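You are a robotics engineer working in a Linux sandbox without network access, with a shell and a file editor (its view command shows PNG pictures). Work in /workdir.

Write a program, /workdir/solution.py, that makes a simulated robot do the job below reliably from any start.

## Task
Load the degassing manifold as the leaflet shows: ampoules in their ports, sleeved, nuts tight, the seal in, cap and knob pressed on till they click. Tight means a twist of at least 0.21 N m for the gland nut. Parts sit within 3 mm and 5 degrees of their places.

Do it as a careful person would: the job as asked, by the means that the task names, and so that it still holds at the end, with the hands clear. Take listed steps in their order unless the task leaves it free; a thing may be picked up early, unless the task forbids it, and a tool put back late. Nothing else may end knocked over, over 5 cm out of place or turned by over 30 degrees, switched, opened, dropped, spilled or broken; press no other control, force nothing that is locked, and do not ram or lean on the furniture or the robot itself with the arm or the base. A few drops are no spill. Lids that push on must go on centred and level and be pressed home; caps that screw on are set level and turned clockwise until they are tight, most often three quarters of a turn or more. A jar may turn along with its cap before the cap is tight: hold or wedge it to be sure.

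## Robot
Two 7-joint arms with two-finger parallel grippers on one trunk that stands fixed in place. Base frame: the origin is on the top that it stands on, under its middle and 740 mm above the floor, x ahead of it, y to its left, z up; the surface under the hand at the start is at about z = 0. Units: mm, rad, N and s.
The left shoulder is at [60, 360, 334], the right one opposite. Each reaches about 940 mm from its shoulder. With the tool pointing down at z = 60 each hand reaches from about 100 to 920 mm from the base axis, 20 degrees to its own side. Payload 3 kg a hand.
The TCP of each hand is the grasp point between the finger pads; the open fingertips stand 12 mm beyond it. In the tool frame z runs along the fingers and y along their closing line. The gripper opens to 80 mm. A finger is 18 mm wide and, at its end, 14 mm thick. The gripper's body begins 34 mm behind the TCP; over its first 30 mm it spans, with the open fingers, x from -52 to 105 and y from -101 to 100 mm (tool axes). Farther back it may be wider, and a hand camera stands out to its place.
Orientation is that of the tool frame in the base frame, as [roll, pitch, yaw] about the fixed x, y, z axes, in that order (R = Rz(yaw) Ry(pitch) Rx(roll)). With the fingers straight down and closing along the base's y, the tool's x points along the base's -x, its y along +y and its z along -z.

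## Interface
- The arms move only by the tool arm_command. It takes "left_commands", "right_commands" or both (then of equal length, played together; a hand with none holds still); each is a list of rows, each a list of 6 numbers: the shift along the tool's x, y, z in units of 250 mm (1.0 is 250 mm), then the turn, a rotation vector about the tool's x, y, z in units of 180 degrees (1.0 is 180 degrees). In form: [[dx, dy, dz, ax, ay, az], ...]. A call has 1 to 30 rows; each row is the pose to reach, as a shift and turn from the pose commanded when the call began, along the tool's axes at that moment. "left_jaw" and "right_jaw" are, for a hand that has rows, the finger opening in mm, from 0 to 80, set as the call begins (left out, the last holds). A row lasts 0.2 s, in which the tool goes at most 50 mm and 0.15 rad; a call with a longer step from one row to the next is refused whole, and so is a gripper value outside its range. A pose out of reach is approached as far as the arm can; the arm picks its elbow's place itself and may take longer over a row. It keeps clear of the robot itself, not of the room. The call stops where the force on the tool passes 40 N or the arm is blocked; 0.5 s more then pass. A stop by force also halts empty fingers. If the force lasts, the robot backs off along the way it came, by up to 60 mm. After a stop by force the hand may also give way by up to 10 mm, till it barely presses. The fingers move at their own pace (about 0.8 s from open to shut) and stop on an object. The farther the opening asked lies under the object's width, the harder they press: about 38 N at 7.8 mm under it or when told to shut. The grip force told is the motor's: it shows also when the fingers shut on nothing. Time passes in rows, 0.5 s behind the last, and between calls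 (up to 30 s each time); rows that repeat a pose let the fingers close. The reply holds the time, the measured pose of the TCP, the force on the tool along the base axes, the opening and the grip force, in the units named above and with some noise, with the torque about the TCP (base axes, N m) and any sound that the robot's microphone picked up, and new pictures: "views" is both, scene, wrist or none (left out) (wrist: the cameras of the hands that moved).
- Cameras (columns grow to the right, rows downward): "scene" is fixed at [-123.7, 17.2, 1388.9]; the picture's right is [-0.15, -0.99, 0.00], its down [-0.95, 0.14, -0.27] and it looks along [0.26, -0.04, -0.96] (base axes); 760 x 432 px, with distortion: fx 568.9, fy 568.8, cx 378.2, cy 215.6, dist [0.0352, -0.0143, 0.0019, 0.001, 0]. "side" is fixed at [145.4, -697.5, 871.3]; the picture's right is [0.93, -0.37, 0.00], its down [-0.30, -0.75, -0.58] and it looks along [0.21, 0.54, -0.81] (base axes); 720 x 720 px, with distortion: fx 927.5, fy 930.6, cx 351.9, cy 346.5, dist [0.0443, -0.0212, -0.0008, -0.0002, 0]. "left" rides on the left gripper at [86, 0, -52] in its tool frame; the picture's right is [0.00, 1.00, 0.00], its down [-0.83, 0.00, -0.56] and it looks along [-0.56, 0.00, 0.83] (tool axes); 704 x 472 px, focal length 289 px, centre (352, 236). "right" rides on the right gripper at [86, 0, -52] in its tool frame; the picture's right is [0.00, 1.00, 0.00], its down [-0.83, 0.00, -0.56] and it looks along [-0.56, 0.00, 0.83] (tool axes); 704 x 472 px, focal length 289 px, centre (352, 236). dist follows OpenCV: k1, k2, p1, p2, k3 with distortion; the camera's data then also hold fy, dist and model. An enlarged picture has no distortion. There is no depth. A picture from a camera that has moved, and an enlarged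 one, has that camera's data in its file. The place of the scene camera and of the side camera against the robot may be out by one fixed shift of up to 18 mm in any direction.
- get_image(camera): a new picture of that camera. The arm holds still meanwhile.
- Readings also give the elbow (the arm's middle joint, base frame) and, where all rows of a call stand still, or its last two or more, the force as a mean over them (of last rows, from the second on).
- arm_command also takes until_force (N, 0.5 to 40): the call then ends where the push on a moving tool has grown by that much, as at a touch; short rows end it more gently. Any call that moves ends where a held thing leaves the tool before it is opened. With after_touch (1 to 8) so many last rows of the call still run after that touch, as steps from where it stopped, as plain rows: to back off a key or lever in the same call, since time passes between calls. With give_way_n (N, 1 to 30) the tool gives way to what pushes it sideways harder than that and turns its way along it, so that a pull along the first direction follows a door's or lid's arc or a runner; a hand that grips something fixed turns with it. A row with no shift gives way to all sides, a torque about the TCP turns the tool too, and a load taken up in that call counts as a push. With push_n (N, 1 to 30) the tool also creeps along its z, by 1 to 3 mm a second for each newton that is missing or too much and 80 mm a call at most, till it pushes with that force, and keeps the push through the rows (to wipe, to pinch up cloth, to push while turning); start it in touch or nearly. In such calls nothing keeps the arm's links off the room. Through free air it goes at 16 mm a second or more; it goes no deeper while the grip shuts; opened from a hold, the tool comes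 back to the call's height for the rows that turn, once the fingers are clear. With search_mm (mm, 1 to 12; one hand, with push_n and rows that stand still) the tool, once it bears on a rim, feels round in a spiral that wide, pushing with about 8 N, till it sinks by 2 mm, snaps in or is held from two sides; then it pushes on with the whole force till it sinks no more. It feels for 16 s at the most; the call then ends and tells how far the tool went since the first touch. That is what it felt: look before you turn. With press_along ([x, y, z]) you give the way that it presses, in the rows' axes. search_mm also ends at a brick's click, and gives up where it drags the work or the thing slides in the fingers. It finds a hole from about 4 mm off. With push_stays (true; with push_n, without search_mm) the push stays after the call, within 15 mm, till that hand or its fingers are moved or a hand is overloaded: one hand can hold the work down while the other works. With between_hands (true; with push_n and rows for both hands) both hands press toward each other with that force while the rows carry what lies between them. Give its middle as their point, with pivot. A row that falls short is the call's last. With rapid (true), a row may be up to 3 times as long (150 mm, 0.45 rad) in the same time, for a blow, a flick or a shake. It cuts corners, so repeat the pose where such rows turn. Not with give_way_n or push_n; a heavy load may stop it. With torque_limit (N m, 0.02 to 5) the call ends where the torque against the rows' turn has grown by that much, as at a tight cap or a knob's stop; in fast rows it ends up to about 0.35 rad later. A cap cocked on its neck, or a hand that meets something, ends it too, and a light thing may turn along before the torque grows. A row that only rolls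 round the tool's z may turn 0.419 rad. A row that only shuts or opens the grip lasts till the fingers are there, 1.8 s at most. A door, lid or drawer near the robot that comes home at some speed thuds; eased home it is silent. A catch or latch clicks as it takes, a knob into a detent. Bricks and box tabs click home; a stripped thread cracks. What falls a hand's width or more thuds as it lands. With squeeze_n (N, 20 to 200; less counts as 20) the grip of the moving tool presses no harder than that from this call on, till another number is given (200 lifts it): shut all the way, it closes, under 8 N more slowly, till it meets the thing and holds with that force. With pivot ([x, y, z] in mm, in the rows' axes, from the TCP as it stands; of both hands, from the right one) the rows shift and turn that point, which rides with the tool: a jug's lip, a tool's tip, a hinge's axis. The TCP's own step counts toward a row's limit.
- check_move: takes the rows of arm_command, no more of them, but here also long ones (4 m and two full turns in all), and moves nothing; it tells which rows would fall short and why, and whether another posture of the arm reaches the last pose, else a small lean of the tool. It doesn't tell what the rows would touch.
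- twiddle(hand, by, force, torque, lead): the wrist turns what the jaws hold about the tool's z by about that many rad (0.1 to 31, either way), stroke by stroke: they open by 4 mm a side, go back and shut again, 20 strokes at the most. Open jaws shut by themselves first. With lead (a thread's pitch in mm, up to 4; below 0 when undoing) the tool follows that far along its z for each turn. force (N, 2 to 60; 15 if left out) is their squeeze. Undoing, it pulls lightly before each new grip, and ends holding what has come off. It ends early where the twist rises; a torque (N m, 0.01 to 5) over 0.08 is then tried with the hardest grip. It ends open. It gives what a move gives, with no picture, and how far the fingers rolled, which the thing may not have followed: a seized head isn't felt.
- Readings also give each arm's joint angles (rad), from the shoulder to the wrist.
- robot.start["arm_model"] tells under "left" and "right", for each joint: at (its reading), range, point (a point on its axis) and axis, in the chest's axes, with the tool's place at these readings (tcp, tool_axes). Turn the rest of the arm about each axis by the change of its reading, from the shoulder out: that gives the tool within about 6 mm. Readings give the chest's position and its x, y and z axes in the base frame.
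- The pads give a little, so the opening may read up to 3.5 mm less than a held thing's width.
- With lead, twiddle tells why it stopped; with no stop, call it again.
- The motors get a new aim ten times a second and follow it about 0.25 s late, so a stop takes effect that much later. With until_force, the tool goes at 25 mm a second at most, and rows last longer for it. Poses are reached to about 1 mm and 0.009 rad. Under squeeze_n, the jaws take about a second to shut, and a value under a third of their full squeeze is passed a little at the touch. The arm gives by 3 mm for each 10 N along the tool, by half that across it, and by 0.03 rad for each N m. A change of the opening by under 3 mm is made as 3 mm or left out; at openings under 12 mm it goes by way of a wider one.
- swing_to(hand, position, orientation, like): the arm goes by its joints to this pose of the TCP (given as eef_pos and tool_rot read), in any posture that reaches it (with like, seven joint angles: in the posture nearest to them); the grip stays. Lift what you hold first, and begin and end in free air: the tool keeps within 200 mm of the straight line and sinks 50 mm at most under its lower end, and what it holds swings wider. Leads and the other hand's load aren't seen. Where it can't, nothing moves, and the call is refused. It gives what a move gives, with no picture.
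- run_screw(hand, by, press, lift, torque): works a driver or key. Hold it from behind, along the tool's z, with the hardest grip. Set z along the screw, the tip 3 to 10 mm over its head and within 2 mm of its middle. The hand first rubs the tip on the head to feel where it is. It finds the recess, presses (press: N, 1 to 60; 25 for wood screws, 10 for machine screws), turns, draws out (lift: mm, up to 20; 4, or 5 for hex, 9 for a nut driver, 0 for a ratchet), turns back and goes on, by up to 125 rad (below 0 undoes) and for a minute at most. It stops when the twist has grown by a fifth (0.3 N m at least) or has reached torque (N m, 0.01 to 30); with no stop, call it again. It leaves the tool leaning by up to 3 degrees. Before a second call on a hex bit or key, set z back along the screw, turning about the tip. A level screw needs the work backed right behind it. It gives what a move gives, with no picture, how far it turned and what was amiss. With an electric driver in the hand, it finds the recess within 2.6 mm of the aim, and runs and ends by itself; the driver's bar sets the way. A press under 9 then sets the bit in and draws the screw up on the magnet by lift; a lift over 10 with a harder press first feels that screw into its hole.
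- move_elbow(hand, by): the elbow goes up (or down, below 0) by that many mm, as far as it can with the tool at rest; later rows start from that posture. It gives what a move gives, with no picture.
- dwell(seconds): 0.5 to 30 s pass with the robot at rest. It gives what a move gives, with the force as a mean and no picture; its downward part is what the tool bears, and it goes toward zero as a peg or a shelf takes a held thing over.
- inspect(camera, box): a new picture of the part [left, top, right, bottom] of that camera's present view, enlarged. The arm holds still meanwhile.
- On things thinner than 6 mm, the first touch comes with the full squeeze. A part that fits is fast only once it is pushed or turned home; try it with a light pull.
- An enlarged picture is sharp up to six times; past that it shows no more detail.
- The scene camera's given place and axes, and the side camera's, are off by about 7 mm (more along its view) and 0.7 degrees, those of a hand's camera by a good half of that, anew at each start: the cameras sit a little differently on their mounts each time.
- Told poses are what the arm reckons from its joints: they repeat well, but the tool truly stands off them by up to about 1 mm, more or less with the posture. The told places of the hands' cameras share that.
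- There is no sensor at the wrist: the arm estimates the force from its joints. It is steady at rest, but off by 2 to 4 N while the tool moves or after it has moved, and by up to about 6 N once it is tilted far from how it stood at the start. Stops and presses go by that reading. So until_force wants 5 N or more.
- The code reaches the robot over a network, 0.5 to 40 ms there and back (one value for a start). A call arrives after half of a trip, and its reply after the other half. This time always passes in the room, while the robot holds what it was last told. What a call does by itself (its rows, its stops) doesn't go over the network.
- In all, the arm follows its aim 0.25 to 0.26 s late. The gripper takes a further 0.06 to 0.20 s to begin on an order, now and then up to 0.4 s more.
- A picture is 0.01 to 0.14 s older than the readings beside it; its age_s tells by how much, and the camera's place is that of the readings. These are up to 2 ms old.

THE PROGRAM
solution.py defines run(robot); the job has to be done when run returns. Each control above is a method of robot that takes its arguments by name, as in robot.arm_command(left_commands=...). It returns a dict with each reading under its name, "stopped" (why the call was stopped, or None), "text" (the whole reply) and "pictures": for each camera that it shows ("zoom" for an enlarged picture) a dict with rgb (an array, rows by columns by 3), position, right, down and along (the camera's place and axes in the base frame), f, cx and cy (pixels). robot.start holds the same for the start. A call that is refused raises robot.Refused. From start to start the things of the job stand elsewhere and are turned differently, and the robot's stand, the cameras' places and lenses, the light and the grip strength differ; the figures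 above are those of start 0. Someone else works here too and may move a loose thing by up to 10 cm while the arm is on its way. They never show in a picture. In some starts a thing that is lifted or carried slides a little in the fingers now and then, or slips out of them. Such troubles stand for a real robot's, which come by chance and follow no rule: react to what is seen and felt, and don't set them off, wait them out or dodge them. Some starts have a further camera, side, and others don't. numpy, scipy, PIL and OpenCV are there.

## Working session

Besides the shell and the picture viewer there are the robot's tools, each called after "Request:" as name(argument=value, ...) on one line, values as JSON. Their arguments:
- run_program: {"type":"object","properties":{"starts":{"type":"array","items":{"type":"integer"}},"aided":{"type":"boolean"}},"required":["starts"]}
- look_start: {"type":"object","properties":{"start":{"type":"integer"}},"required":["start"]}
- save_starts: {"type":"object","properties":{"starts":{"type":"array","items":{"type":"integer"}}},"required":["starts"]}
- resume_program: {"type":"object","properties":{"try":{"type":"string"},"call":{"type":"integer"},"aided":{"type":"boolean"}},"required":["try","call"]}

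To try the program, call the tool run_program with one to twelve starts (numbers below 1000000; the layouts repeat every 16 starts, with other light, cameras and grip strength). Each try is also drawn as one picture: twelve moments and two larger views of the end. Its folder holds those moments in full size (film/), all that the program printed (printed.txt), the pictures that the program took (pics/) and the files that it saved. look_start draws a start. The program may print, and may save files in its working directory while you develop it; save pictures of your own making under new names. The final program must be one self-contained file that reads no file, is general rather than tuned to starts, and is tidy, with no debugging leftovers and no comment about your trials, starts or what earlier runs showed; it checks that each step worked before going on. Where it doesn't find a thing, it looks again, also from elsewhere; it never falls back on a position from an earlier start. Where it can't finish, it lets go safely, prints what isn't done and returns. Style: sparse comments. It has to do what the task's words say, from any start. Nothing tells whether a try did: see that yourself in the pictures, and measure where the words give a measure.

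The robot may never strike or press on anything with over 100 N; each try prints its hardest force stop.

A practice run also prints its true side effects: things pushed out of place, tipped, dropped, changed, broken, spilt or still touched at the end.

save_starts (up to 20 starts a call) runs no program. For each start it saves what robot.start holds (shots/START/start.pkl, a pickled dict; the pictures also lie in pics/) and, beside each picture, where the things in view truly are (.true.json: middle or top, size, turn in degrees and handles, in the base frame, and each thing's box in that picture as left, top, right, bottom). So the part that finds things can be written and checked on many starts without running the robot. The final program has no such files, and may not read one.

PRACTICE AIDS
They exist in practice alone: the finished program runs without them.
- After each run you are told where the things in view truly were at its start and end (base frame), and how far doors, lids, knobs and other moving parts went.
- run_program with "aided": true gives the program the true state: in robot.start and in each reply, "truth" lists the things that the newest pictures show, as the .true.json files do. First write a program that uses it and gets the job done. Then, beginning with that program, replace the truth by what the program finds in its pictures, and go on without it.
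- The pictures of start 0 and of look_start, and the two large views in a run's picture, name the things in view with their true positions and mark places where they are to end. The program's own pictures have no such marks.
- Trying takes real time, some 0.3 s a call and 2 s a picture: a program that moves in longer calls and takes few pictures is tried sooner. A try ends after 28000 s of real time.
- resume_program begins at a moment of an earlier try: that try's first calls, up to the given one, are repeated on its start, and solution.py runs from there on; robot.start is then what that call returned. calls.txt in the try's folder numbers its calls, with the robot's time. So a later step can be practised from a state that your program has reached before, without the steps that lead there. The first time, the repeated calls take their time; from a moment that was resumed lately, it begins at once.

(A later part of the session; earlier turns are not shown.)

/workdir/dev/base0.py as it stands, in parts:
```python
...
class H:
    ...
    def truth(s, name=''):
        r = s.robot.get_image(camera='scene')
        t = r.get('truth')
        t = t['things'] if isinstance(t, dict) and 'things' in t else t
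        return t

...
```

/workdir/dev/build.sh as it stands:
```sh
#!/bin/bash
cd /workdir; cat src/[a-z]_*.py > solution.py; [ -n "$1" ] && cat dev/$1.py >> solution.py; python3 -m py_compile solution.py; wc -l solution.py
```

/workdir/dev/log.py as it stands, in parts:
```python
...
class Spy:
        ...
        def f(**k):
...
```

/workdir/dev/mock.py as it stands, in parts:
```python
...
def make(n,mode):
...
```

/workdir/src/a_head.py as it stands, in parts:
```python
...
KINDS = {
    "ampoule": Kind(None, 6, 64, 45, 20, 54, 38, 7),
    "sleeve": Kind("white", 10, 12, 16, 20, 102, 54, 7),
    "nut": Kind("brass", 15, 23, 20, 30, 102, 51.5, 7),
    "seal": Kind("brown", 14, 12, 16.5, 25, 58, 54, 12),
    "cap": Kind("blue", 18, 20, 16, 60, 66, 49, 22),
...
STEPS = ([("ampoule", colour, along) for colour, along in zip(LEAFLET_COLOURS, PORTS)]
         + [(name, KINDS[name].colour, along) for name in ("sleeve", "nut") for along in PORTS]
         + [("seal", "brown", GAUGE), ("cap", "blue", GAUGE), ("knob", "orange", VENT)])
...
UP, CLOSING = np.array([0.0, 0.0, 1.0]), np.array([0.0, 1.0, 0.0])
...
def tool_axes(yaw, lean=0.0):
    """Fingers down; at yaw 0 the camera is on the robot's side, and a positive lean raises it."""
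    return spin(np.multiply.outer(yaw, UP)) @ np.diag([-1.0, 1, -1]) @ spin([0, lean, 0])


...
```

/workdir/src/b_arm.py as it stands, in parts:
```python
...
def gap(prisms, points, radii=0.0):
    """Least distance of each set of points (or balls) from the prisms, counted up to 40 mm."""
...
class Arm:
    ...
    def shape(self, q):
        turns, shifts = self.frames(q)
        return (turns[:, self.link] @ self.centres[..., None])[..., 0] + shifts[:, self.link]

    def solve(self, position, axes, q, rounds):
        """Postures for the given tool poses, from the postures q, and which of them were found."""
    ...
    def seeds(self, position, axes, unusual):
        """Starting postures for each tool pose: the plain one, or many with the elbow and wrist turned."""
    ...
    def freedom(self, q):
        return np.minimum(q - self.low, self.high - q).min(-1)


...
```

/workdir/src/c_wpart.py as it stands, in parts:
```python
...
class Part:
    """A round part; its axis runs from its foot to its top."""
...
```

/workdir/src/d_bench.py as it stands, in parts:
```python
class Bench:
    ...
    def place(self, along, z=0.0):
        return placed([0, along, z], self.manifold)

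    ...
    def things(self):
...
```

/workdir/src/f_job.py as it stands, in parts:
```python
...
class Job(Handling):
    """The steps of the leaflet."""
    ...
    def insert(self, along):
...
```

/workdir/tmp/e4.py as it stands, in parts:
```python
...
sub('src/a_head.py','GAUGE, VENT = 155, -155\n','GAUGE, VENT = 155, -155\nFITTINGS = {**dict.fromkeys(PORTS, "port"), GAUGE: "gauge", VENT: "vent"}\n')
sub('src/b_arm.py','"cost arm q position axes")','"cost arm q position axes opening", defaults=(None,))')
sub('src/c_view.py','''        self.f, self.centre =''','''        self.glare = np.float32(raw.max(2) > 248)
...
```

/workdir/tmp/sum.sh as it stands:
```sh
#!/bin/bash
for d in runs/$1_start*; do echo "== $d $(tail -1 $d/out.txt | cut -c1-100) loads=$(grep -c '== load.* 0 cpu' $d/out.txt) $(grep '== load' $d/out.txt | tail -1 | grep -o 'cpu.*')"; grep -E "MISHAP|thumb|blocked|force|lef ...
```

```bash
cd /workdir && cat > tmp/pl.py <<'E'
import sys,os,time; sys.path.insert(0,'/workdir/dev'); os.chdir('/tmp')
from mock import *
G,m,w=make(10,'n'); g=types.SimpleNamespace(**G); UP=g.UP; gap=g.gap
job=g.Job(g.Spy(m)); b=job.bench; b.manifold,b.rack,b.leaflet=w.manifold,w.rack,w.leaflet
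b.fitted=[g.Part(k,c,b.place(a,g.NUT_HOME if k=='nut' else g.KINDS[k].seat),UP) for k,c,a in g.STEPS[:12]]; things=b.things(); P=job.planner
def comps(arm,q):
    def apart(a, mine, b, theirs): return (np.linalg.norm(a[:, :, None] - b[:, None], axis=-1) - mine[:, None] - theirs).min((1, 2))
    other = next(a for a in P.arms if a is not arm); beside = other.shape(other.parking.q[None]); centres, link, radii = arm.shape(q), arm.link, arm.radii
    outer, hand, inner = (link >= 3) & (link < 6), link == 6, link < 3
    return np.c_[gap(things, centres[:, outer], radii[outer]) - 12, gap(P.trunk, centres[:, outer], radii[outer]),(centres[:, outer, 2] - radii[outer]).min(1) - 15,
            apart(centres[:, link > 0], radii[link > 0], beside, other.radii) - 22, apart(centres[:, link > 4], radii[link > 4], centres[:, inner], radii[inner]) - 15,
            apart(centres[:, hand], radii[hand], centres[:, link == 4][:, :5], radii[link == 4][:5]) - 5]
for arm in job.arms:
  print(arm,arm.low,arm.high)
  for yaw in (40,140,215,315):
    for z in (108,65):
      axes=g.tool_axes(np.radians([yaw])); pos=b.place(155,z)[None]; idx,q=arm.seeds(pos,axes,True); q,ok=arm.solve(pos[idx],axes[idx],q,40)
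      q=q[ok]; 
      if not len(q): print(yaw,z,'no ik'); continue
      c=comps(arm,q); f=arm.freedom(q); i=np.minimum(c.min(1),200*(f-.07)).argmax(); print(yaw,z,len(q),np.round(q[i],2),round(f[i],2),np.round(c[i]))
E
python3 tmp/pl.py
```

```text
left [-2.86 -1.73 -2.86  0.1  -2.86 -0.58 -3.65] [2.86 1.73 2.86 3.04 2.86 3.12 2.08]
40 108 40 [-1.09 -0.12  0.99  2.89 -2.83 -0.33 -2.84] 0.03 [ 28.  40. 177. 438.  -8. 185.]
40 65 40 [ 0.51  0.13 -0.71  2.91 -2.6  -0.16 -3.18] 0.13 [ 28.  39. 134. 451.  37. 193.]
140 108 40 [-1.09 -0.12  0.99  2.89 -2.83 -0.33 -1.1 ] 0.03 [ 28.  40. 177. 438.  -8. 181.]
140 65 40 [ 0.51  0.13 -0.71  2.91 -2.6  -0.16 -1.43] 0.13 [ 28.  39. 134. 451.  38. 188.]
215 108 40 [-1.09 -0.12  0.99  2.89 -2.83 -0.33  0.21] 0.03 [ 28.  40. 177. 438.  -8. 184.]
215 65 40 [ 0.51  0.13 -0.71  2.91 -2.6  -0.16 -0.12] 0.13 [ 28.  39. 134. 451.  37. 192.]
315 108 40 [-1.09 -0.12  0.99  2.89 -2.83 -0.33  1.96] 0.03 [ 28.  40. 177. 438.  -8. 182.]
315 65 40 [ 0.51  0.13 -0.71  2.91 -2.6  -0.16  1.62] 0.13 [ 28.  39. 134. 451.  37. 189.]
right [-2.86 -1.73 -2.86  0.1  -2.86 -0.58 -3.65] [2.86 1.73 2.86 3.04 2.86 3.12 2.08]
40 108 33 [ 0.66  1.22  1.08  1.3  -1.07  1.23  1.08] 0.51 [ 28.  29. 177.  -3. 369. 164.]
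40 65 33 [ 0.67  1.29  1.05  1.28 -1.12  1.18  1.09] 0.44 [ 28.  22. 134.  11. 369. 167.]
140 108 33 [ 0.66  1.22  1.08  1.3  -1.07  1.23 -0.66] 0.51 [ 28.  29. 177.  -3. 369. 165.]
140 65 33 [ 0.67  1.29  1.05  1.28 -1.12  1.18 -0.66] 0.44 [ 28.  22. 134.  11. 369. 168.]
215 108 33 [ 0.66  1.22  1.08  1.3  -1.07  1.23 -1.97] 0.51 [ 28.  29. 177.  -3. 369. 161.]
215 65 33 [ 0.67  1.29  1.05  1.28 -1.12  1.18 -1.97] 0.44 [ 28.  22. 134.  11. 369. 164.]
315 108 33 [ 0.66  1.22  1.08  1.3  -1.07  1.23 -3.72] -0.07 [ 28.  29. 177.  -3. 369. 169.]
315 65 33 [ 0.67  1.29  1.05  1.28 -1.12  1.18 -3.71] -0.06 [ 28.  22. 134.  11. 369. 172.]
```

```bash
cd /workdir && python3 - <<'E'
import sys; sys.path.insert(0,'tmp'); from ed import *
sub('src/b_arm.py','beside, other.radii) - 22,','beside, other.radii) - (12 if other_parked else 22),')
E
bash dev/build.sh log; python3 dev/mock.py n 10; grep -E "MISHAP" /tmp/mock/10/out.txt | cut -c1-220; tail -32 /tmp/mock/10/out.txt | grep -E "swing|load" | cut -c1-150; python3 - <<'E'
import sys; sys.path.insert(0,'/workdir/tmp'); from truth import truth
print([(t['name'],t['centre']) for t in truth(2) if 'sleeve' in t['name']])
E
```

```text
1616 solution.py
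10 True sim 888 cpu 41 mishaps 1 gazes 0 free 11 sweep 0 events 0
21 21.1 MISHAP calibrate 0 there is no place to look from
699 806.7   swing True left [421. 562.  71.] [-0.51  0.27  0.    2.47  0.01  0.7   0.01]
707 814.5   swing True left [400. 411. 121.] [-0.29 -0.02  0.13  2.71  0.05  0.75  0.12]
708 815.8   swing True left [379. 261. 121.] [-0.02 -0.05  0.3   2.75  0.17  0.73  0.26]
709 817.5   swing True left [338. -40.  71.] [ 0.48  0.44  0.42  2.26 -0.    0.72  0.63]
716 827.3   swing True left [370. 330. 550.] [ 0.1  -0.72  0.    2.16  0.    1.7   0.1 ]
717 830.2   swing True right [336. -40.  71.] [ 0.86  0.22 -0.    2.64 -0.    0.28  0.6 ]
725 839.1   swing True right [334. 267. 219.] [ 0.7   0.71  0.62  1.43 -0.42  1.28 -0.25]
726 841.0   swing True right [236. 355. 108.] [ 0.66  1.22  1.08  1.3  -1.07  1.23 -0.58]
735 850.1 == load knob orange -155 0 cpu 40.6
736 852.1   swing True right [182. 184. 226.] [ 0.15  0.53  1.28  2.11 -0.61  0.99 -0.76]
737 854.4   swing True right [127. 139.  71.] [ 1.09  0.39  0.31  2.37 -0.29  0.42 -0.71]
745 862.2   swing True right [182.  92. 140.] [ 1.1   0.12  0.2   2.5  -0.08  0.54 -0.86]
746 863.4   swing True right [236.  45. 108.] [ 1.16  0.14 -0.    2.59 -0.    0.41 -0.93]
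754 873.2   swing True right [236.  45. 108.] [ 1.16  0.14 -0.    2.59 -0.    0.41 -0.93]
764 887.8   swing True right [ 370. -330.  550.] [ 0.1  -0.72  0.    2.16  0.    1.7   0.1 ]
[('seal sleeve', [361.0, 470.0, 6.0]), ('seal sleeve', [135.0, 233.0, 6.0]), ('seal sleeve', [57.0, 231.0, 6.0])]
```

Request:
run_program(starts=[42,45,39,35,40,58])

```text
start 42: the program ran to its end; ended at 1161 s after 814 calls; force stops 2, the hardest at 40 N; side effects: none; picture: runs/036_start42/film.png
truly, at the start (base frame, mm): green banded ampoule middle [356.0, 179.0, 32.0], turned -90.0 degrees; seal sleeve middle [97.0, 222.0, 6.0], turned 103.0 degrees; red banded ampoule middle [356.0, 263.0, 32.0], turned -90.0 degrees; seal sleeve middle [357.0, 529.0, 6.0], turned 45.0 degrees; yellow banded ampoule middle [356.0, 137.0, 32.0], turned -90.0 degrees; seal sleeve middle [410.0, 415.0, 6.0], turned -24.0 degrees; blue banded ampoule middle [356.0, 221.0, 32.0], turned -90.0 degrees; seal sleeve middle [129.0, 264.0, 6.0], turned -39.0 degrees; port seal middle [153.0, 465.0, 6.0], turned -37.0 degrees; gland nut middle [33.0, -153.0, 12.0], turned -130.0 degrees; gland nut middle [346.0, -84.0, 12.0], turned -67.0 degrees; gland nut middle [186.0, -193.0, 12.0], turned -111.0 degrees; gland nut middle [233.0, -100.0, 12.0], turned 61.0 degrees; port cap middle [419.0, 561.0, 10.0], turned -22.0 degrees; vent knob middle [127.0, 139.0, 9.0], turned -38.0 degrees; manifold leaflet middle [517.0, 115.0, 133.0], turned -94.0 degrees
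truly, at the end (base frame, mm): green banded ampoule middle [236.0, 293.0, 70.0], turned -75.0 degrees; seal sleeve middle [236.0, 293.0, 60.0], turned -9.0 degrees; red banded ampoule middle [236.0, 231.0, 70.0], turned -75.0 degrees; seal sleeve middle [236.0, 168.0, 60.0], turned 1.0 degrees; yellow banded ampoule middle [236.0, 169.0, 70.0], turned -90.0 degrees; seal sleeve middle [236.0, 107.0, 60.0], turned -30.0 degrees; blue banded ampoule middle [236.0, 108.0, 70.0], turned -90.0 degrees; seal sleeve middle [235.0, 231.0, 60.0], turned -43.0 degrees; port seal middle [236.0, 355.0, 60.0], turned 30.0 degrees; gland nut middle [236.0, 169.0, 58.0], turned 37.0 degrees; gland nut middle [236.0, 293.0, 58.0], turned 48.0 degrees; gland nut middle [236.0, 231.0, 58.0], turned 26.0 degrees; gland nut middle [236.0, 107.0, 58.0], turned 64.0 degrees; port cap middle [236.0, 355.0, 59.0], turned 68.0 degrees; vent knob middle [236.0, 45.0, 63.0], turned -53.0 degrees

start 45: the program ran to its end; ended at 622 s after 451 calls; force stops 0; side effects: none; picture: runs/036_start45/film.png
truly, at the start (base frame, mm): green banded ampoule middle [456.0, -21.0, 32.0], turned -90.0 degrees; seal sleeve middle [419.0, 129.0, 6.0], turned -91.0 degrees; red banded ampoule middle [456.0, 63.0, 32.0], turned -90.0 degrees; seal sleeve middle [135.0, 162.0, 6.0], turned -90.0 degrees; yellow banded ampoule middle [456.0, -63.0, 32.0], turned -90.0 degrees; seal sleeve middle [202.0, 149.0, 6.0], turned 40.0 degrees; blue banded ampoule middle [456.0, 21.0, 32.0], turned -90.0 degrees; seal sleeve middle [315.0, 252.0, 6.0], turned -175.0 degrees; port seal middle [474.0, 353.0, 6.0], turned -28.0 degrees; gland nut middle [363.0, -268.0, 12.0], turned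 135.0 degrees; gland nut middle [173.0, -91.0, 12.0], turned 75.0 degrees; gland nut middle [444.0, -207.0, 12.0], turned 177.0 degrees; gland nut middle [143.0, -176.0, 12.0], turned 41.0 degrees; port cap middle [177.0, -21.0, 10.0], turned 81.0 degrees; vent knob middle [222.0, -176.0, 9.0], turned 48.0 degrees; manifold leaflet middle [618.0, 72.0, 133.0], turned -93.0 degrees
truly, at the end (base frame, mm): green banded ampoule middle [337.0, 93.0, 70.0], turned -61.0 degrees; seal sleeve middle [337.0, 31.0, 60.0], turned -120.0 degrees; red banded ampoule middle [337.0, 31.0, 70.0], turned -67.0 degrees; seal sleeve middle [337.0, -93.0, 60.0], turned -106.0 degrees; yellow banded ampoule middle [336.0, -31.0, 70.0], turned -75.0 degrees; seal sleeve middle [335.0, -31.0, 60.0], turned 33.0 degrees; blue banded ampoule middle [337.0, -93.0, 70.0], turned -120.0 degrees; seal sleeve middle [337.0, 93.0, 60.0], turned 155.0 degrees; port seal middle [336.0, 156.0, 60.0], turned -28.0 degrees; gland nut middle [336.0, 31.0, 58.0], turned 94.0 degrees; gland nut middle [336.0, -93.0, 58.0], turned 93.0 degrees; gland nut middle [336.0, 93.0, 58.0], turned -180.0 degrees; gland nut middle [336.0, -31.0, 58.0], turned 53.0 degrees; port cap middle [336.0, 155.0, 59.0], turned 65.0 degrees; vent knob middle [336.0, -155.0, 63.0], turned 63.0 degrees

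start 39: the program ran to its end; ended at 816 s after 571 calls; force stops 0; side effects: none; picture: runs/036_start39/film.png
truly, at the start (base frame, mm): green banded ampoule middle [456.0, -221.0, 32.0], turned -90.0 degrees; seal sleeve middle [474.0, 115.0, 6.0], turned 21.0 degrees; red banded ampoule middle [456.0, -137.0, 32.0], turned -90.0 degrees; seal sleeve middle [177.0, 104.0, 6.0], turned 142.0 degrees; yellow banded ampoule middle [456.0, -263.0, 32.0], turned -90.0 degrees; seal sleeve middle [549.0, 48.0, 6.0], turned 2.0 degrees; blue banded ampoule middle [456.0, -179.0, 32.0], turned -90.0 degrees; seal sleeve middle [137.0, -134.0, 6.0], turned -122.0 degrees; port seal middle [364.0, 100.0, 6.0], turned 20.0 degrees; gland nut middle [453.0, -361.0, 12.0], turned 151.0 degrees; gland nut middle [154.0, -484.0, 12.0], turned 31.0 degrees; gland nut middle [309.0, -475.0, 12.0], turned -77.0 degrees; gland nut middle [208.0, -254.0, 12.0], turned 103.0 degrees; port cap middle [203.0, -79.0, 10.0], turned 162.0 degrees; vent knob middle [287.0, -540.0, 9.0], turned -168.0 degrees; manifold leaflet middle [626.0, -253.0, 133.0], turned -90.0 degrees
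truly, at the end (base frame, mm): green banded ampoule middle [336.0, -107.0, 70.0], turned -75.0 degrees; seal sleeve middle [336.0, -169.0, 60.0], turned -25.0 degrees; red banded ampoule middle [337.0, -169.0, 70.0], turned -105.0 degrees; seal sleeve middle [336.0, -293.0, 60.0], turned 83.0 degrees; yellow banded ampoule middle [336.0, -231.0, 70.0], turned -75.0 degrees; seal sleeve middle [336.0, -107.0, 60.0], turned -59.0 degrees; blue banded ampoule middle [336.0, -293.0, 70.0], turned -105.0 degrees; seal sleeve middle [336.0, -231.0, 60.0], turned -63.0 degrees; port seal middle [336.0, -44.0, 60.0], turned -12.0 degrees; gland nut middle [336.0, -231.0, 58.0], turned -124.0 degrees; gland nut middle [336.0, -293.0, 58.0], turned -57.0 degrees; gland nut middle [336.0, -169.0, 58.0], turned -62.0 degrees; gland nut middle [336.0, -107.0, 58.0], turned 107.0 degrees; port cap middle [336.0, -45.0, 59.0], turned 162.0 degrees; vent knob middle [336.0, -355.0, 63.0], turned -102.0 degrees

start 35: the program ran to its end; ended at 642 s after 462 calls; force stops 0; side effects: none; picture: runs/036_start35/film.png
truly, at the start (base frame, mm): green banded ampoule middle [456.0, -21.0, 32.0], turned -90.0 degrees; seal sleeve middle [253.0, 252.0, 6.0], turned 124.0 degrees; red banded ampoule middle [456.0, 63.0, 32.0], turned -90.0 degrees; seal sleeve middle [523.0, 264.0, 6.0], turned -138.0 degrees; yellow banded ampoule middle [456.0, -63.0, 32.0], turned -90.0 degrees; seal sleeve middle [171.0, -35.0, 6.0], turned 100.0 degrees; blue banded ampoule middle [456.0, 21.0, 32.0], turned -90.0 degrees; seal sleeve middle [234.0, 387.0, 6.0], turned 77.0 degrees; port seal middle [344.0, 289.0, 6.0], turned -172.0 degrees; gland nut middle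 [191.0, -155.0, 12.0], turned -37.0 degrees; gland nut middle [429.0, -193.0, 12.0], turned 25.0 degrees; gland nut middle [246.0, -322.0, 12.0], turned -71.0 degrees; gland nut middle [455.0, -253.0, 12.0], turned -22.0 degrees; port cap middle [494.0, -110.0, 10.0], turned 153.0 degrees; vent knob middle [348.0, -332.0, 9.0], turned -160.0 degrees; manifold leaflet middle [630.0, 0.0, 133.0], turned -90.0 degrees
truly, at the end (base frame, mm): green banded ampoule middle [336.0, 93.0, 70.0], turned -90.0 degrees; seal sleeve middle [336.0, 93.0, 60.0], turned 124.0 degrees; red banded ampoule middle [337.0, 31.0, 70.0], turned -105.0 degrees; seal sleeve middle [336.0, 32.0, 60.0], turned -93.0 degrees; yellow banded ampoule middle [336.0, -31.0, 70.0], turned -90.0 degrees; seal sleeve middle [336.0, -93.0, 60.0], turned 130.0 degrees; blue banded ampoule middle [336.0, -93.0, 70.0], turned -105.0 degrees; seal sleeve middle [337.0, -31.0, 60.0], turned 137.0 degrees; port seal middle [336.0, 155.0, 60.0], turned -172.0 degrees; gland nut middle [336.0, -93.0, 58.0], turned -51.0 degrees; gland nut middle [336.0, 31.0, 58.0], turned -44.0 degrees; gland nut middle [336.0, -31.0, 58.0], turned -24.0 degrees; gland nut middle [336.0, 93.0, 58.0], turned -59.0 degrees; port cap middle [336.0, 155.0, 59.0], turned -147.0 degrees; vent knob middle [336.0, -155.0, 63.0], turned -144.0 degrees

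start 40: the program ran to its end; ended at 668 s after 485 calls; force stops 0; side effects: none; picture: runs/036_start40/film.png
truly, at the start (base frame, mm): green banded ampoule middle [456.0, -21.0, 32.0], turned -90.0 degrees; seal sleeve middle [421.0, 92.0, 6.0], turned -155.0 degrees; red banded ampoule middle [456.0, 63.0, 32.0], turned -90.0 degrees; seal sleeve middle [154.0, 239.0, 6.0], turned 47.0 degrees; yellow banded ampoule middle [456.0, -63.0, 32.0], turned -90.0 degrees; seal sleeve middle [330.0, 325.0, 6.0], turned 149.0 degrees; blue banded ampoule middle [456.0, 21.0, 32.0], turned -90.0 degrees; seal sleeve middle [286.0, 387.0, 6.0], turned -23.0 degrees; port seal middle [171.0, 377.0, 6.0], turned -176.0 degrees; gland nut middle [492.0, -220.0, 12.0], turned -156.0 degrees; gland nut middle [181.0, -134.0, 12.0], turned -88.0 degrees; gland nut middle [168.0, -38.0, 12.0], turned -65.0 degrees; gland nut middle [307.0, -343.0, 12.0], turned 178.0 degrees; port cap middle [210.0, 93.0, 10.0], turned -147.0 degrees; vent knob middle [459.0, -300.0, 9.0], turned 172.0 degrees; manifold leaflet middle [613.0, 84.0, 133.0], turned -94.0 degrees
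truly, at the end (base frame, mm): green banded ampoule middle [336.0, 93.0, 70.0], turned -60.0 degrees; seal sleeve middle [336.0, 31.0, 60.0], turned 174.0 degrees; red banded ampoule middle [336.0, 31.0, 70.0], turned -60.0 degrees; seal sleeve middle [336.0, -93.0, 60.0], turned -103.0 degrees; yellow banded ampoule middle [336.0, -31.0, 70.0], turned -63.0 degrees; seal sleeve middle [336.0, 93.0, 60.0], turned 134.0 degrees; blue banded ampoule middle [336.0, -93.0, 70.0], turned -120.0 degrees; seal sleeve middle [336.0, -31.0, 60.0], turned -8.0 degrees; port seal middle [336.0, 155.0, 60.0], turned 27.0 degrees; gland nut middle [336.0, 93.0, 58.0], turned -155.0 degrees; gland nut middle [336.0, -31.0, 58.0], turned -69.0 degrees; gland nut middle [336.0, -93.0, 58.0], turned -44.0 degrees; gland nut middle [336.0, 31.0, 58.0], turned 144.0 degrees; port cap middle [336.0, 155.0, 59.0], turned -177.0 degrees; vent knob middle [336.0, -155.0, 63.0], turned 174.0 degrees

start 58: the program ran to its end; ended at 873 s after 650 calls; force stops 0; side effects: none; picture: runs/036_start58/film.png
truly, at the start (base frame, mm): green banded ampoule middle [356.0, 179.0, 32.0], turned -90.0 degrees; seal sleeve middle [97.0, 222.0, 6.0], turned 103.0 degrees; red banded ampoule middle [356.0, 263.0, 32.0], turned -90.0 degrees; seal sleeve middle [357.0, 529.0, 6.0], turned 45.0 degrees; yellow banded ampoule middle [356.0, 137.0, 32.0], turned -90.0 degrees; seal sleeve middle [410.0, 415.0, 6.0], turned -24.0 degrees; blue banded ampoule middle [356.0, 221.0, 32.0], turned -90.0 degrees; seal sleeve middle [129.0, 264.0, 6.0], turned -39.0 degrees; port seal middle [153.0, 465.0, 6.0], turned -37.0 degrees; gland nut middle [33.0, -153.0, 12.0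], turned -130.0 degrees; gland nut middle [346.0, -84.0, 12.0], turned -67.0 degrees; gland nut middle [186.0, -193.0, 12.0], turned -111.0 degrees; gland nut middle [233.0, -100.0, 12.0], turned 61.0 degrees; port cap middle [419.0, 561.0, 10.0], turned -22.0 degrees; vent knob middle [127.0, 139.0, 9.0], turned -38.0 degrees; manifold leaflet middle [517.0, 115.0, 133.0], turned -94.0 degrees
truly, at the end (base frame, mm): green banded ampoule middle [236.0, 293.0, 70.0], turned -75.0 degrees; seal sleeve middle [236.0, 293.0, 60.0], turned -81.0 degrees; red banded ampoule middle [236.0, 232.0, 70.0], turned -90.0 degrees; seal sleeve middle [236.0, 169.0, 60.0], turned -17.0 degrees; yellow banded ampoule middle [236.0, 169.0, 70.0], turned -90.0 degrees; seal sleeve middle [236.0, 108.0, 60.0], turned -24.0 degrees; blue banded ampoule middle [236.0, 108.0, 70.0], turned -90.0 degrees; seal sleeve middle [237.0, 232.0, 60.0], turned -80.0 degrees; port seal middle [456.0, 640.0, 6.0], turned -157.0 degrees; gland nut middle [138.0, -122.0, 15.0], turned 102.0 degrees; gland nut middle [236.0, 293.0, 58.0], turned 25.0 degrees; gland nut middle [236.0, 231.0, 58.0], turned 1.0 degrees; gland nut middle [236.0, 169.0, 58.0], turned 76.0 degrees; port cap middle [419.0, 561.0, 10.0], turned -22.0 degrees; vent knob middle [127.0, 139.0, 9.0], turned -38.0 degrees
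Not done: brass nut, brown seal, blue cap, orange knob (the nut has been moved)
```

```bash
cd /workdir; bash tmp/sum.sh 036 170 | grep -v "stopped in row"
```

```text
== runs/036_start35 END loads=15 cpu 23.9
== runs/036_start39 END loads=15 cpu 47.4
207 280.1 MISHAP load 0 the sleeve has been moved
== runs/036_start40 END loads=15 cpu 27.3
== runs/036_start42 END loads=15 cpu 94.3
21 22.5 MISHAP calibrate 0 there is no place to look from
103 122.8 MISHAP clear_corners 0 the right arm cannot get there
149 207.3 swing_to ['stops so far: 1, the hardest at 40 N', 'stopped (left hand): the force on the tool passed its limit at 40 N (t']
149 207.3 MISHAP clear_corners 1 the left arm was held up
152 213.0 swing_to ['heard: thud', 'stops so far: 1, the hardest at 40 N', 'stopped (left hand): the held thing left the tool; the commanded pose ']
153 214.5 MISHAP clear_corners 2 the part slipped out of the fingers
182 274.3 MISHAP clear_corners 3 something is in the way of the sleeve
406 573.3 swing_to ['stops so far: 2, the hardest at 40 N', 'stopped (right hand): the held thing left the tool; the commanded pose']
407 574.8 MISHAP load 0 the part slipped out of the fingers
413 582.8 MISHAP load 1 the nut has been moved
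733 1046.2 swing_to ['heard: thud', 'stops so far: 2, the hardest at 40 N', 'stopped (right hand): the held thing left the tool; the commanded pose']
734 1047.8 MISHAP load 0 the part slipped out of the fingers
== runs/036_start45 END loads=15 cpu 22.4
== runs/036_start58 END loads=12 cpu 78.8
21 22.4 MISHAP calibrate 0 there is no place to look from
55 80.1 swing_to ['heard: thud', 'stopped (left hand): the held thing left the tool; the commanded pose ']
56 81.7 MISHAP clear_corners 0 the part slipped out of the fingers
104 123.9 MISHAP clear_corners 1 the right arm cannot get there
580 799.0 MISHAP load 0 the nut has been moved
586 804.8 MISHAP load 1 the nut has been moved
592 810.8 MISHAP load 2 the nut has been moved
598 816.6 MISHAP load 3 the nut has been moved
604 822.7 MISHAP load 4 the nut has been moved
610 828.9 MISHAP load 5 the nut has been moved
616 834.8 MISHAP load 6 the nut has been moved
622 840.7 MISHAP load 7 the nut has been moved
628 846.6 MISHAP load 8 the nut has been moved
637 858.0 MISHAP load 9 the nut has been moved
643 864.0 MISHAP load 10 the nut has been moved
649 869.8 MISHAP load 11 the nut has been moved
Not done: brass nut, brown seal, blue cap, orange knob (the nut has been moved)
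```

```bash
cd /workdir && grep -v "stopped in row" runs/036_start42/out.txt | awk '$1>=84 && $1<=225' | cut -c1-260
```

```text
84 REFUSED swing_to {'position': array([ 99.77, 219.67,  71.42]), 'like': array([1.32, 0.54, 0.07, 2.11, 1.31, 0.7 , 0.76])} it found no way there; nothing moved
84 108.0   swing False right [ 92. 100.  71.] [1.32 0.54 0.07 2.11 1.31 0.7  0.76]
85 109.1   swing True right [ 98. 174.  72.] [1.28 0.45 0.1  2.25 1.37 0.69 0.67]
86 110.3   swing True right [ 92. 100.  71.] [1.26 0.33 0.1  2.47 1.47 0.68 0.53]
87 REFUSED swing_to {'position': array([ 99.77, 219.67,  71.42]), 'like': array([1.32, 0.54, 0.07, 2.11, 1.31, 0.7 , 0.76])} it found no way there; nothing moved
87 110.3   swing False right [ 92. 100.  71.] [1.32 0.54 0.07 2.11 1.31 0.7  0.76]
88 111.4   swing True right [ 97. 174.  72.] [1.28 0.45 0.09 2.25 1.37 0.69 0.67]
89 112.5   swing True right [ 92. 100.  71.] [1.26 0.33 0.1  2.47 1.47 0.68 0.53]
90 REFUSED swing_to {'position': array([ 99.77, 219.67,  71.42]), 'like': array([1.32, 0.54, 0.07, 2.11, 1.31, 0.7 , 0.76])} it found no way there; nothing moved
90 112.5   swing False right [ 92. 100.  71.] [1.32 0.54 0.07 2.11 1.31 0.7  0.76]
91 113.6   swing True right [ 97. 174.  72.] [1.29 0.45 0.09 2.25 1.37 0.69 0.67]
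92 115.0   swing True right [ 92. 100.  71.] [1.26 0.33 0.1  2.47 1.47 0.68 0.53]
93 REFUSED swing_to {'position': array([ 99.77, 219.67,  71.42]), 'like': array([1.32, 0.54, 0.07, 2.11, 1.31, 0.7 , 0.76])} it found no way there; nothing moved
93 115.0   swing False right [ 92. 100.  71.] [1.32 0.54 0.07 2.11 1.31 0.7  0.76]
94 116.0   swing True right [ 97. 174.  72.] [1.29 0.45 0.08 2.25 1.37 0.69 0.67]
95 117.2   swing True right [ 92. 100.  71.] [1.26 0.33 0.1  2.47 1.47 0.68 0.53]
96 REFUSED swing_to {'position': array([ 99.77, 219.67,  71.42]), 'like': array([1.32, 0.54, 0.07, 2.11, 1.31, 0.7 , 0.76])} it found no way there; nothing moved
96 117.2   swing False right [ 92. 100.  71.] [1.32 0.54 0.07 2.11 1.31 0.7  0.76]
97 118.3   swing True right [ 97. 174.  72.] [1.28 0.45 0.1  2.25 1.37 0.69 0.67]
98 119.5   swing True right [ 92. 100.  71.] [1.26 0.33 0.1  2.47 1.47 0.68 0.53]
99 REFUSED swing_to {'position': array([ 99.77, 219.67,  71.42]), 'like': array([1.32, 0.54, 0.07, 2.11, 1.31, 0.7 , 0.76])} it found no way there; nothing moved
99 119.5   swing False right [ 92. 100.  71.] [1.32 0.54 0.07 2.11 1.31 0.7  0.76]
100 120.6   swing True right [ 97. 174.  72.] [1.29 0.45 0.08 2.25 1.37 0.69 0.67]
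101 121.7   swing True right [ 92. 100.  71.] [1.26 0.33 0.1  2.47 1.47 0.68 0.53]
102 REFUSED swing_to {'position': array([ 99.77, 219.67,  71.42]), 'like': array([1.32, 0.54, 0.07, 2.11, 1.31, 0.7 , 0.76])} it found no way there; nothing moved
102 121.7   swing False right [ 92. 100.  71.] [1.32 0.54 0.07 2.11 1.31 0.7  0.76]
103 122.8   swing True right [ 97. 174.  72.] [1.28 0.45 0.1  2.25 1.37 0.69 0.67]
103 122.8 MISHAP clear_corners 0 the right arm cannot get there
103 122.8 free <white sleeve [ 96.2 221.7   0. ] [0. 0. 1.]> <right cost 3.9 at [ 98. 220.  71.] z [-0.35  0.26 -0.9 ] y [-0.61 -0.79  0.  ] open 36.0>
104 128.2   swing True right [ 98. 209. 122.] [ 0.96  0.42  0.49  2.22  0.55  0.48 -0.81]
105 129.7   swing True right [ 98. 220.  71.] [ 0.83  0.61  0.63  2.22  0.31  0.22 -1.45]
107 130.8 approach <white sleeve [ 96.2 221.7   0. ] [0. 0. 1.]> <white sleeve [ 97.1 221.5   0. ] [0. 0. 1.]> <right cost 3.9 at [ 99. 220.  71.] z [-0.35  0.26 -0.9 ] y [-0.61 -0.79  0.  ] open 36.0>
112 137.6 picked <white sleeve [ 4.7  0.  15.7] [-0.43 -0.01 -0.9 ]> 19.6
113 140.5   swing True right [254. 233. 202.] [ 1.35  0.31 -0.09  2.07 -0.03  0.58 -0.22]
114 142.9   swing True right [333.  18.  71.] [ 1.76  0.49 -0.8   2.68 -0.35 -0.3   0.93]
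120 150.9 put <white sleeve [335.8  19.7   0. ] [0. 0. 1.]> <right cost 4.8 at [333.  18.  71.] z [ 0.38  0.22 -0.9 ] y [-0.5   0.87  0.  ] open 35.6>
120 150.9 free <brown seal [152.  464.9   0. ] [0. 0. 1.]> <left cost 4.3 at [155. 468.  71.] z [-0.55 -0.55 -0.62] y [-0.71  0.71  0.  ] open 56.0>
121 157.4   swing True right [378. -43. 159.] [ 1.03  0.02 -0.25  2.56 -0.03  0.58 -0.18]
122 159.9   swing True right [ 370. -330.  550.] [ 0.1  -0.72  0.    2.16  0.    1.7   0.1 ]
123 162.0   swing True left [155. 468.  71.] [-0.82  0.12  0.    2.89 -0.03  1.03 -0.  ]
125 162.9 approach <brown seal [152.  464.9   0. ] [0. 0. 1.]> <brown seal [153.3 465.2   0. ] [0. 0. 1.]> <left cost 4.3 at [157. 468.  71.] z [-0.55 -0.55 -0.62] y [-0.71  0.71  0.  ] open 56.0>
130 170.0 picked <brown seal [-9.3  0.  13.5] [ 0.78 -0.   -0.62]> 27.2
131 174.2   swing True left [396.  86. 231.] [0.68 0.   0.   2.3  0.   1.2  0.63]
132 176.0   swing True left [ 140. -122.   71.] [0.68 0.67 0.51 2.03 0.41 1.14 0.63]
138 184.5 put <brown seal [ 135.8 -120.3    0. ] [0. 0. 1.]> <left cost 1.4 at [ 140. -122.   71.] z [-0.76  0.2  -0.62] y [0.26 0.97 0.  ] open 43.2>
138 184.5 free <white sleeve [130.2 265.5   0. ] [0. 0. 1.]> <left cost 3.5 at [113. 246.  75.] z [-0.43  0.66 -0.62] y [0.79 0.61 0.09] open 80>
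139 189.3   swing True left [399.  90. 231.] [0.67 0.   0.   2.3  0.   1.2  0.63]
140 191.3   swing True left [113. 246.  75.] [ 1.07  0.07 -0.01  2.95  0.07  1.02  0.12]
142 192.4 approach <white sleeve [130.2 265.5   0. ] [0. 0. 1.]> <white sleeve [129.7 263.7   0. ] [0. 0. 1.]> <left cost 3.5 at [113. 244.  75.] z [-0.43  0.66 -0.62] y [0.79 0.61 0.09] open 80>
147 200.6 picked <white sleeve [-13.8  -0.5  17.9] [ 0.78  0.09 -0.62]> 20.0
148 205.2   swing True left [473. 478. 451.] [-0.28 -0.5   0.    2.3   0.    1.2  -0.31]
149 207.3 swing_to ['stops so far: 1, the hardest at 40 N', 'stopped (left hand): the force on the tool passed its limit at 40 N (t']
149 207.3 MISHAP clear_corners 1 the left arm was held up
150 208.0 arm_command ['stops so far: 1, the hardest at 40 N']
151 211.1 swing_to ['stops so far: 1, the hardest at 40 N']
151 211.1   swing True left [406. 497. 282.] [-0.14 -0.41 -0.07  2.63 -0.46  1.09 -0.97]
152 213.0 swing_to ['heard: thud', 'stops so far: 1, the hardest at 40 N', 'stopped (left hand): the held thing left the tool; the commanded pose ']
153 214.5 dwell ['stops so far: 1, the hardest at 40 N']
153 214.5 MISHAP clear_corners 2 the part slipped out of the fingers
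153 214.5 gaze [463.91 559.7   12.  ] 280 [('sleeve', 'white')]
154 216.1 swing_to ['stops so far: 1, the hardest at 40 N']
154 216.1   swing True left [467. 519. 199.] [-0.2  -0.09 -0.08  2.57 -0.62  0.74 -1.13]
155 216.8 arm_command ['stops so far: 1, the hardest at 40 N']
156 216.8 gaze [499.47 402.86  12.  ] 280 [('sleeve', 'white')]
157 224.8 swing_to ['stops so far: 1, the hardest at 40 N']
157 224.8   swing True left [485. 462. 199.] [-0.42 -0.02  0.07  2.46  0.45  0.94  0.81]
158 225.5 arm_command ['stops so far: 1, the hardest at 40 N']
159 225.5   again <white sleeve [511.  446.4  10. ] [0.95 0.31 0.  ]> missing []
159 225.5 gaze [516.75 448.27  10.  ] 190 []
160 228.4 swing_to ['stops so far: 1, the hardest at 40 N']
160 228.4   swing True left [483. 520. 109.] [-0.6   0.19  0.16  2.5   0.72  0.58  0.92]
161 229.1 arm_command ['stops so far: 1, the hardest at 40 N']
162 229.1 free <white sleeve [511.7 446.9  10. ] [0.96 0.28 0.  ]> <left cost 0.9 at [489. 447.  71.] z [ 0.11 -0.55 -0.83] y [-0.98 -0.2   0.  ] open 80>
163 236.3 swing_to ['stops so far: 1, the hardest at 40 N']
163 236.3   swing True left [489. 447.  71.] [-0.31  0.31 -0.03  2.45  0.98  0.75  0.57]
164 237.8 arm_command ['stops so far: 1, the hardest at 40 N']
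165 237.8 approach <white sleeve [511.7 446.9  10. ] [0.96 0.28 0.  ]> <white sleeve [511.3 446.6  10. ] [0.95 0.32 0.  ]> <left cost 0.9 at [489. 446.  71.] z [ 0.13 -0.55 -0.83] y [-0.97 -0.24  0.  ] open 80>
166 238.8 arm_command ['stops so far: 1, the hardest at 40 N']
167 241.1 arm_command ['stops so far: 1, the hardest at 40 N']
168 244.2 arm_command ['stops so far: 1, the hardest at 40 N']
169 244.9 arm_command ['stops so far: 1, the hardest at 40 N']
170 246.2 arm_command ['stops so far: 1, the hardest at 40 N']
170 246.2 picked <white sleeve [-0.   6.   7.3] [-0.07 -1.   -0.05]> 12.0
171 249.0 swing_to ['stops so far: 1, the hardest at 40 N']
171 249.0   swing True left [381. 303. 331.] [ 0.02 -0.59 -0.12  2.65  0.48  1.32  0.25]
172 253.3 swing_to ['stops so far: 1, the hardest at 40 N']
172 253.3   swing True left [  59. -121.   72.] [ 1.32  0.39  0.16  2.31  0.58  0.7  -2.42]
173 254.0 arm_command ['stops so far: 1, the hardest at 40 N']
175 255.0 arm_command ['stops so far: 1, the hardest at 40 N']
176 259.0 arm_command ['stops so far: 1, the hardest at 40 N']
177 260.1 arm_command ['stops so far: 1, the hardest at 40 N']
178 261.6 arm_command ['stops so far: 1, the hardest at 40 N']
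178 261.6 put <white sleeve [  54.5 -126.2   10. ] [0.22 0.98 0.  ]> <left cost 1.6 at [  59. -121.   72.] z [-0.42  0.11 -0.9 ] y [-0.26 -0.97  0.  ] open 28.0>
178 261.6 free <white sleeve [  54.5 -126.2   10. ] [0.22 0.98 0.  ]> <left cost -14.7 at [  56. -119.   71.] z [-0.06 -0.29 -0.96] y [ 0.98 -0.22  0.  ] open 36.0>
179 270.4 swing_to ['stops so far: 1, the hardest at 40 N']
179 270.4   swing True left [188. -50. 451.] [ 1.27 -0.5   0.    2.3   0.    1.2   0.87]
180 273.4 swing_to ['stops so far: 1, the hardest at 40 N']
180 273.4   swing True left [  56. -119.   71.] [ 0.27  0.8   1.07  2.44 -1.64  0.49  0.87]
181 274.3 arm_command ['stops so far: 1, the hardest at 40 N']
182 274.3 MISHAP clear_corners 3 something is in the way of the sleeve
182 274.3 free <white sleeve [  57.4 -120.8   10. ] [0.25 0.97 0.  ]> <right cost -12.2 at [  58. -117.   71.] z [ 0.08  0.29 -0.96] y [-0.97  0.25  0.  ] open 36.0>
183 280.9 swing_to ['stops so far: 1, the hardest at 40 N']
183 280.9   swing True left [403. -12. 298.] [ 0.17  0.1   0.77  2.04 -0.31  1.34  0.78]
184 283.1 swing_to ['stops so far: 1, the hardest at 40 N']
184 283.1   swing True left [370. 330. 550.] [ 0.1  -0.72  0.    2.16 -0.    1.7   0.1 ]
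185 285.8 swing_to ['stops so far: 1, the hardest at 40 N']
185 285.8   swing True right [442.  43. 480.] [ 0.35 -0.3   0.45  2.13 -0.02  0.83 -1.05]
186 289.5 swing_to ['stops so far: 1, the hardest at 40 N']
186 289.5   swing True right [ 368. -184.  189.] [ 0.35 -0.37  0.13  2.92 -2.21  0.27 -3.19]
187 291.3 swing_to ['stops so far: 1, the hardest at 40 N']
187 291.3   swing True right [  58. -117.   71.] [ 1.04  0.02  0.39  2.9  -2.64  0.09 -3.53]
188 292.0 arm_command ['stops so far: 1, the hardest at 40 N']
189 292.0 approach <white sleeve [  57.4 -120.8   10. ] [0.25 0.97 0.  ]> <white sleeve [  57.7 -117.4   10. ] [0.21 0.98 0.  ]> <right cost -12.2 at [  59. -113.   71.] z [ 0.06  0.29 -0.96] y [-0.98  0.21  0.  ] open 36.0>
190 293.0 arm_command ['stops so far: 1, the hardest at 40 N']
191 295.3 arm_command ['stops so far: 1, the hardest at 40 N']
192 296.8 arm_command ['stops so far: 1, the hardest at 40 N']
193 297.5 arm_command ['stops so far: 1, the hardest at 40 N']
194 298.8 arm_command ['stops so far: 1, the hardest at 40 N']
194 298.8 picked <white sleeve [6.  0.  3.8] [-0.95 -0.    0.3 ]> 20.2
195 302.7 swing_to ['stops so far: 1, the hardest at 40 N']
195 302.7   swing True right [ 152. -125.  121.] [ 0.97 -0.23  0.1   2.95 -2.7  -0.01 -2.73]
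196 REFUSED swing_to {'position': array([ 431.23, -160.3 ,   70.01]), 'like': array([ 1.26,  0.3 , -0.61,  2.65, -2.42,  0.61, -0.04])} it found no way there; nothing moved
196 302.7   swing False right [ 152. -125.  121.] [ 1.26  0.3  -0.61  2.65 -2.42  0.61 -0.04]
197 305.7 swing_to ['stops so far: 1, the hardest at 40 N']
197 305.7   swing True right [ 301. -103.   79.] [ 1.14  0.09 -0.32  2.77 -2.54  0.36 -1.1 ]
198 307.8 swing_to ['stops so far: 1, the hardest at 40 N']
198 307.8   swing True right [ 431. -160.   70.] [ 1.26  0.3  -0.61  2.65 -2.42  0.61 -0.04]
199 308.6 arm_command ['stops so far: 1, the hardest at 40 N']
201 309.9 arm_command ['stops so far: 1, the hardest at 40 N']
203 315.0 arm_command ['stops so far: 2, the hardest at 40 N']
204 316.3 arm_command ['stops so far: 2, the hardest at 40 N']
204 316.3 put <white sleeve [ 435.8 -160.3    0. ] [0. 0. 1.]> <right cost 3.4 at [ 431. -160.   70.] z [ 0.78 -0.   -0.62] y [-0. -1.  0.] open 36.2>
204 316.3 == load ampoule green 93 0 cpu 57.5
205 318.8 swing_to ['stops so far: 2, the hardest at 40 N']
205 318.8   swing True right [ 230. -158.   60.] [ 1.3   0.05 -0.58  2.93 -1.89  0.18  0.46]
206 322.1 swing_to ['stops so far: 2, the hardest at 40 N']
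206 322.1   swing True right [356. 178. 100.] [ 1.07  0.53 -0.    1.97  0.    0.64 -1.03]
207 323.0 arm_command ['stops so far: 2, the hardest at 40 N']
208 323.0 approach <green ampoule [355.7 178.4   0. ] [0. 0. 1.]> <green ampoule [355.6 179.3   0. ] [0. 0. 1.]> <right cost 2.7 at [356. 179. 100.] z [ 0.  0. -1.] y [-0.87 -0.5   0.  ] open 28.0>
209 323.8 arm_command ['stops so far: 2, the hardest at 40 N']
210 326.1 arm_command ['stops so far: 2, the hardest at 40 N']
211 327.6 arm_command ['stops so far: 2, the hardest at 40 N']
212 328.4 arm_command ['stops so far: 2, the hardest at 40 N']
213 329.7 arm_command ['stops so far: 2, the hardest at 40 N']
213 329.7 picked <green ampoule [ 0.   0.1 44.5] [-0. -0. -1.]> 11.6
214 331.0 swing_to ['stops so far: 2, the hardest at 40 N']
214 331.0   swing True right [326. 208. 156.] [ 0.93  0.47  0.21  1.89 -0.14  0.81 -0.96]
215 332.4 swing_to ['stops so far: 2, the hardest at 40 N']
215 332.4   swing True right [235. 293. 125.] [ 0.79  0.75  0.61  1.68 -0.52  0.88 -0.74]
216 333.1 arm_command ['stops so far: 2, the hardest at 40 N']
218 334.3 arm_command ['stops so far: 2, the hardest at 40 N']
218 334.3 aim <green ampoule [ 1.  -0.  44.4] [ 0. -0. -1.]> [ 0.41  0.16 -0.09] [0.3  0.38 0.14]
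219 336.1 arm_command ['stops so far: 2, the hardest at 40 N']
220 337.0 arm_command ['stops so far: 2, the hardest at 40 N']
221 338.9 arm_command ['stops so far: 2, the hardest at 40 N']
221 338.9 seated [ 0.1   0.38 38.24] [ 0.8 -0.7  2.8] False
222 339.9 arm_command ['stops so far: 2, the hardest at 40 N']
223 341.0 arm_command ['stops so far: 2, the hardest at 40 N']
224 341.0 verify 0.9130389881902996
224 341.0 == load ampoule red 31 0 cpu 58.8
225 342.3 swing_to ['stops so far: 2, the hardest at 40 N']
225 342.3   swing True right [265. 286. 129.] [ 0.87  0.71  0.46  1.65 -0.37  0.9  -0.75]
```

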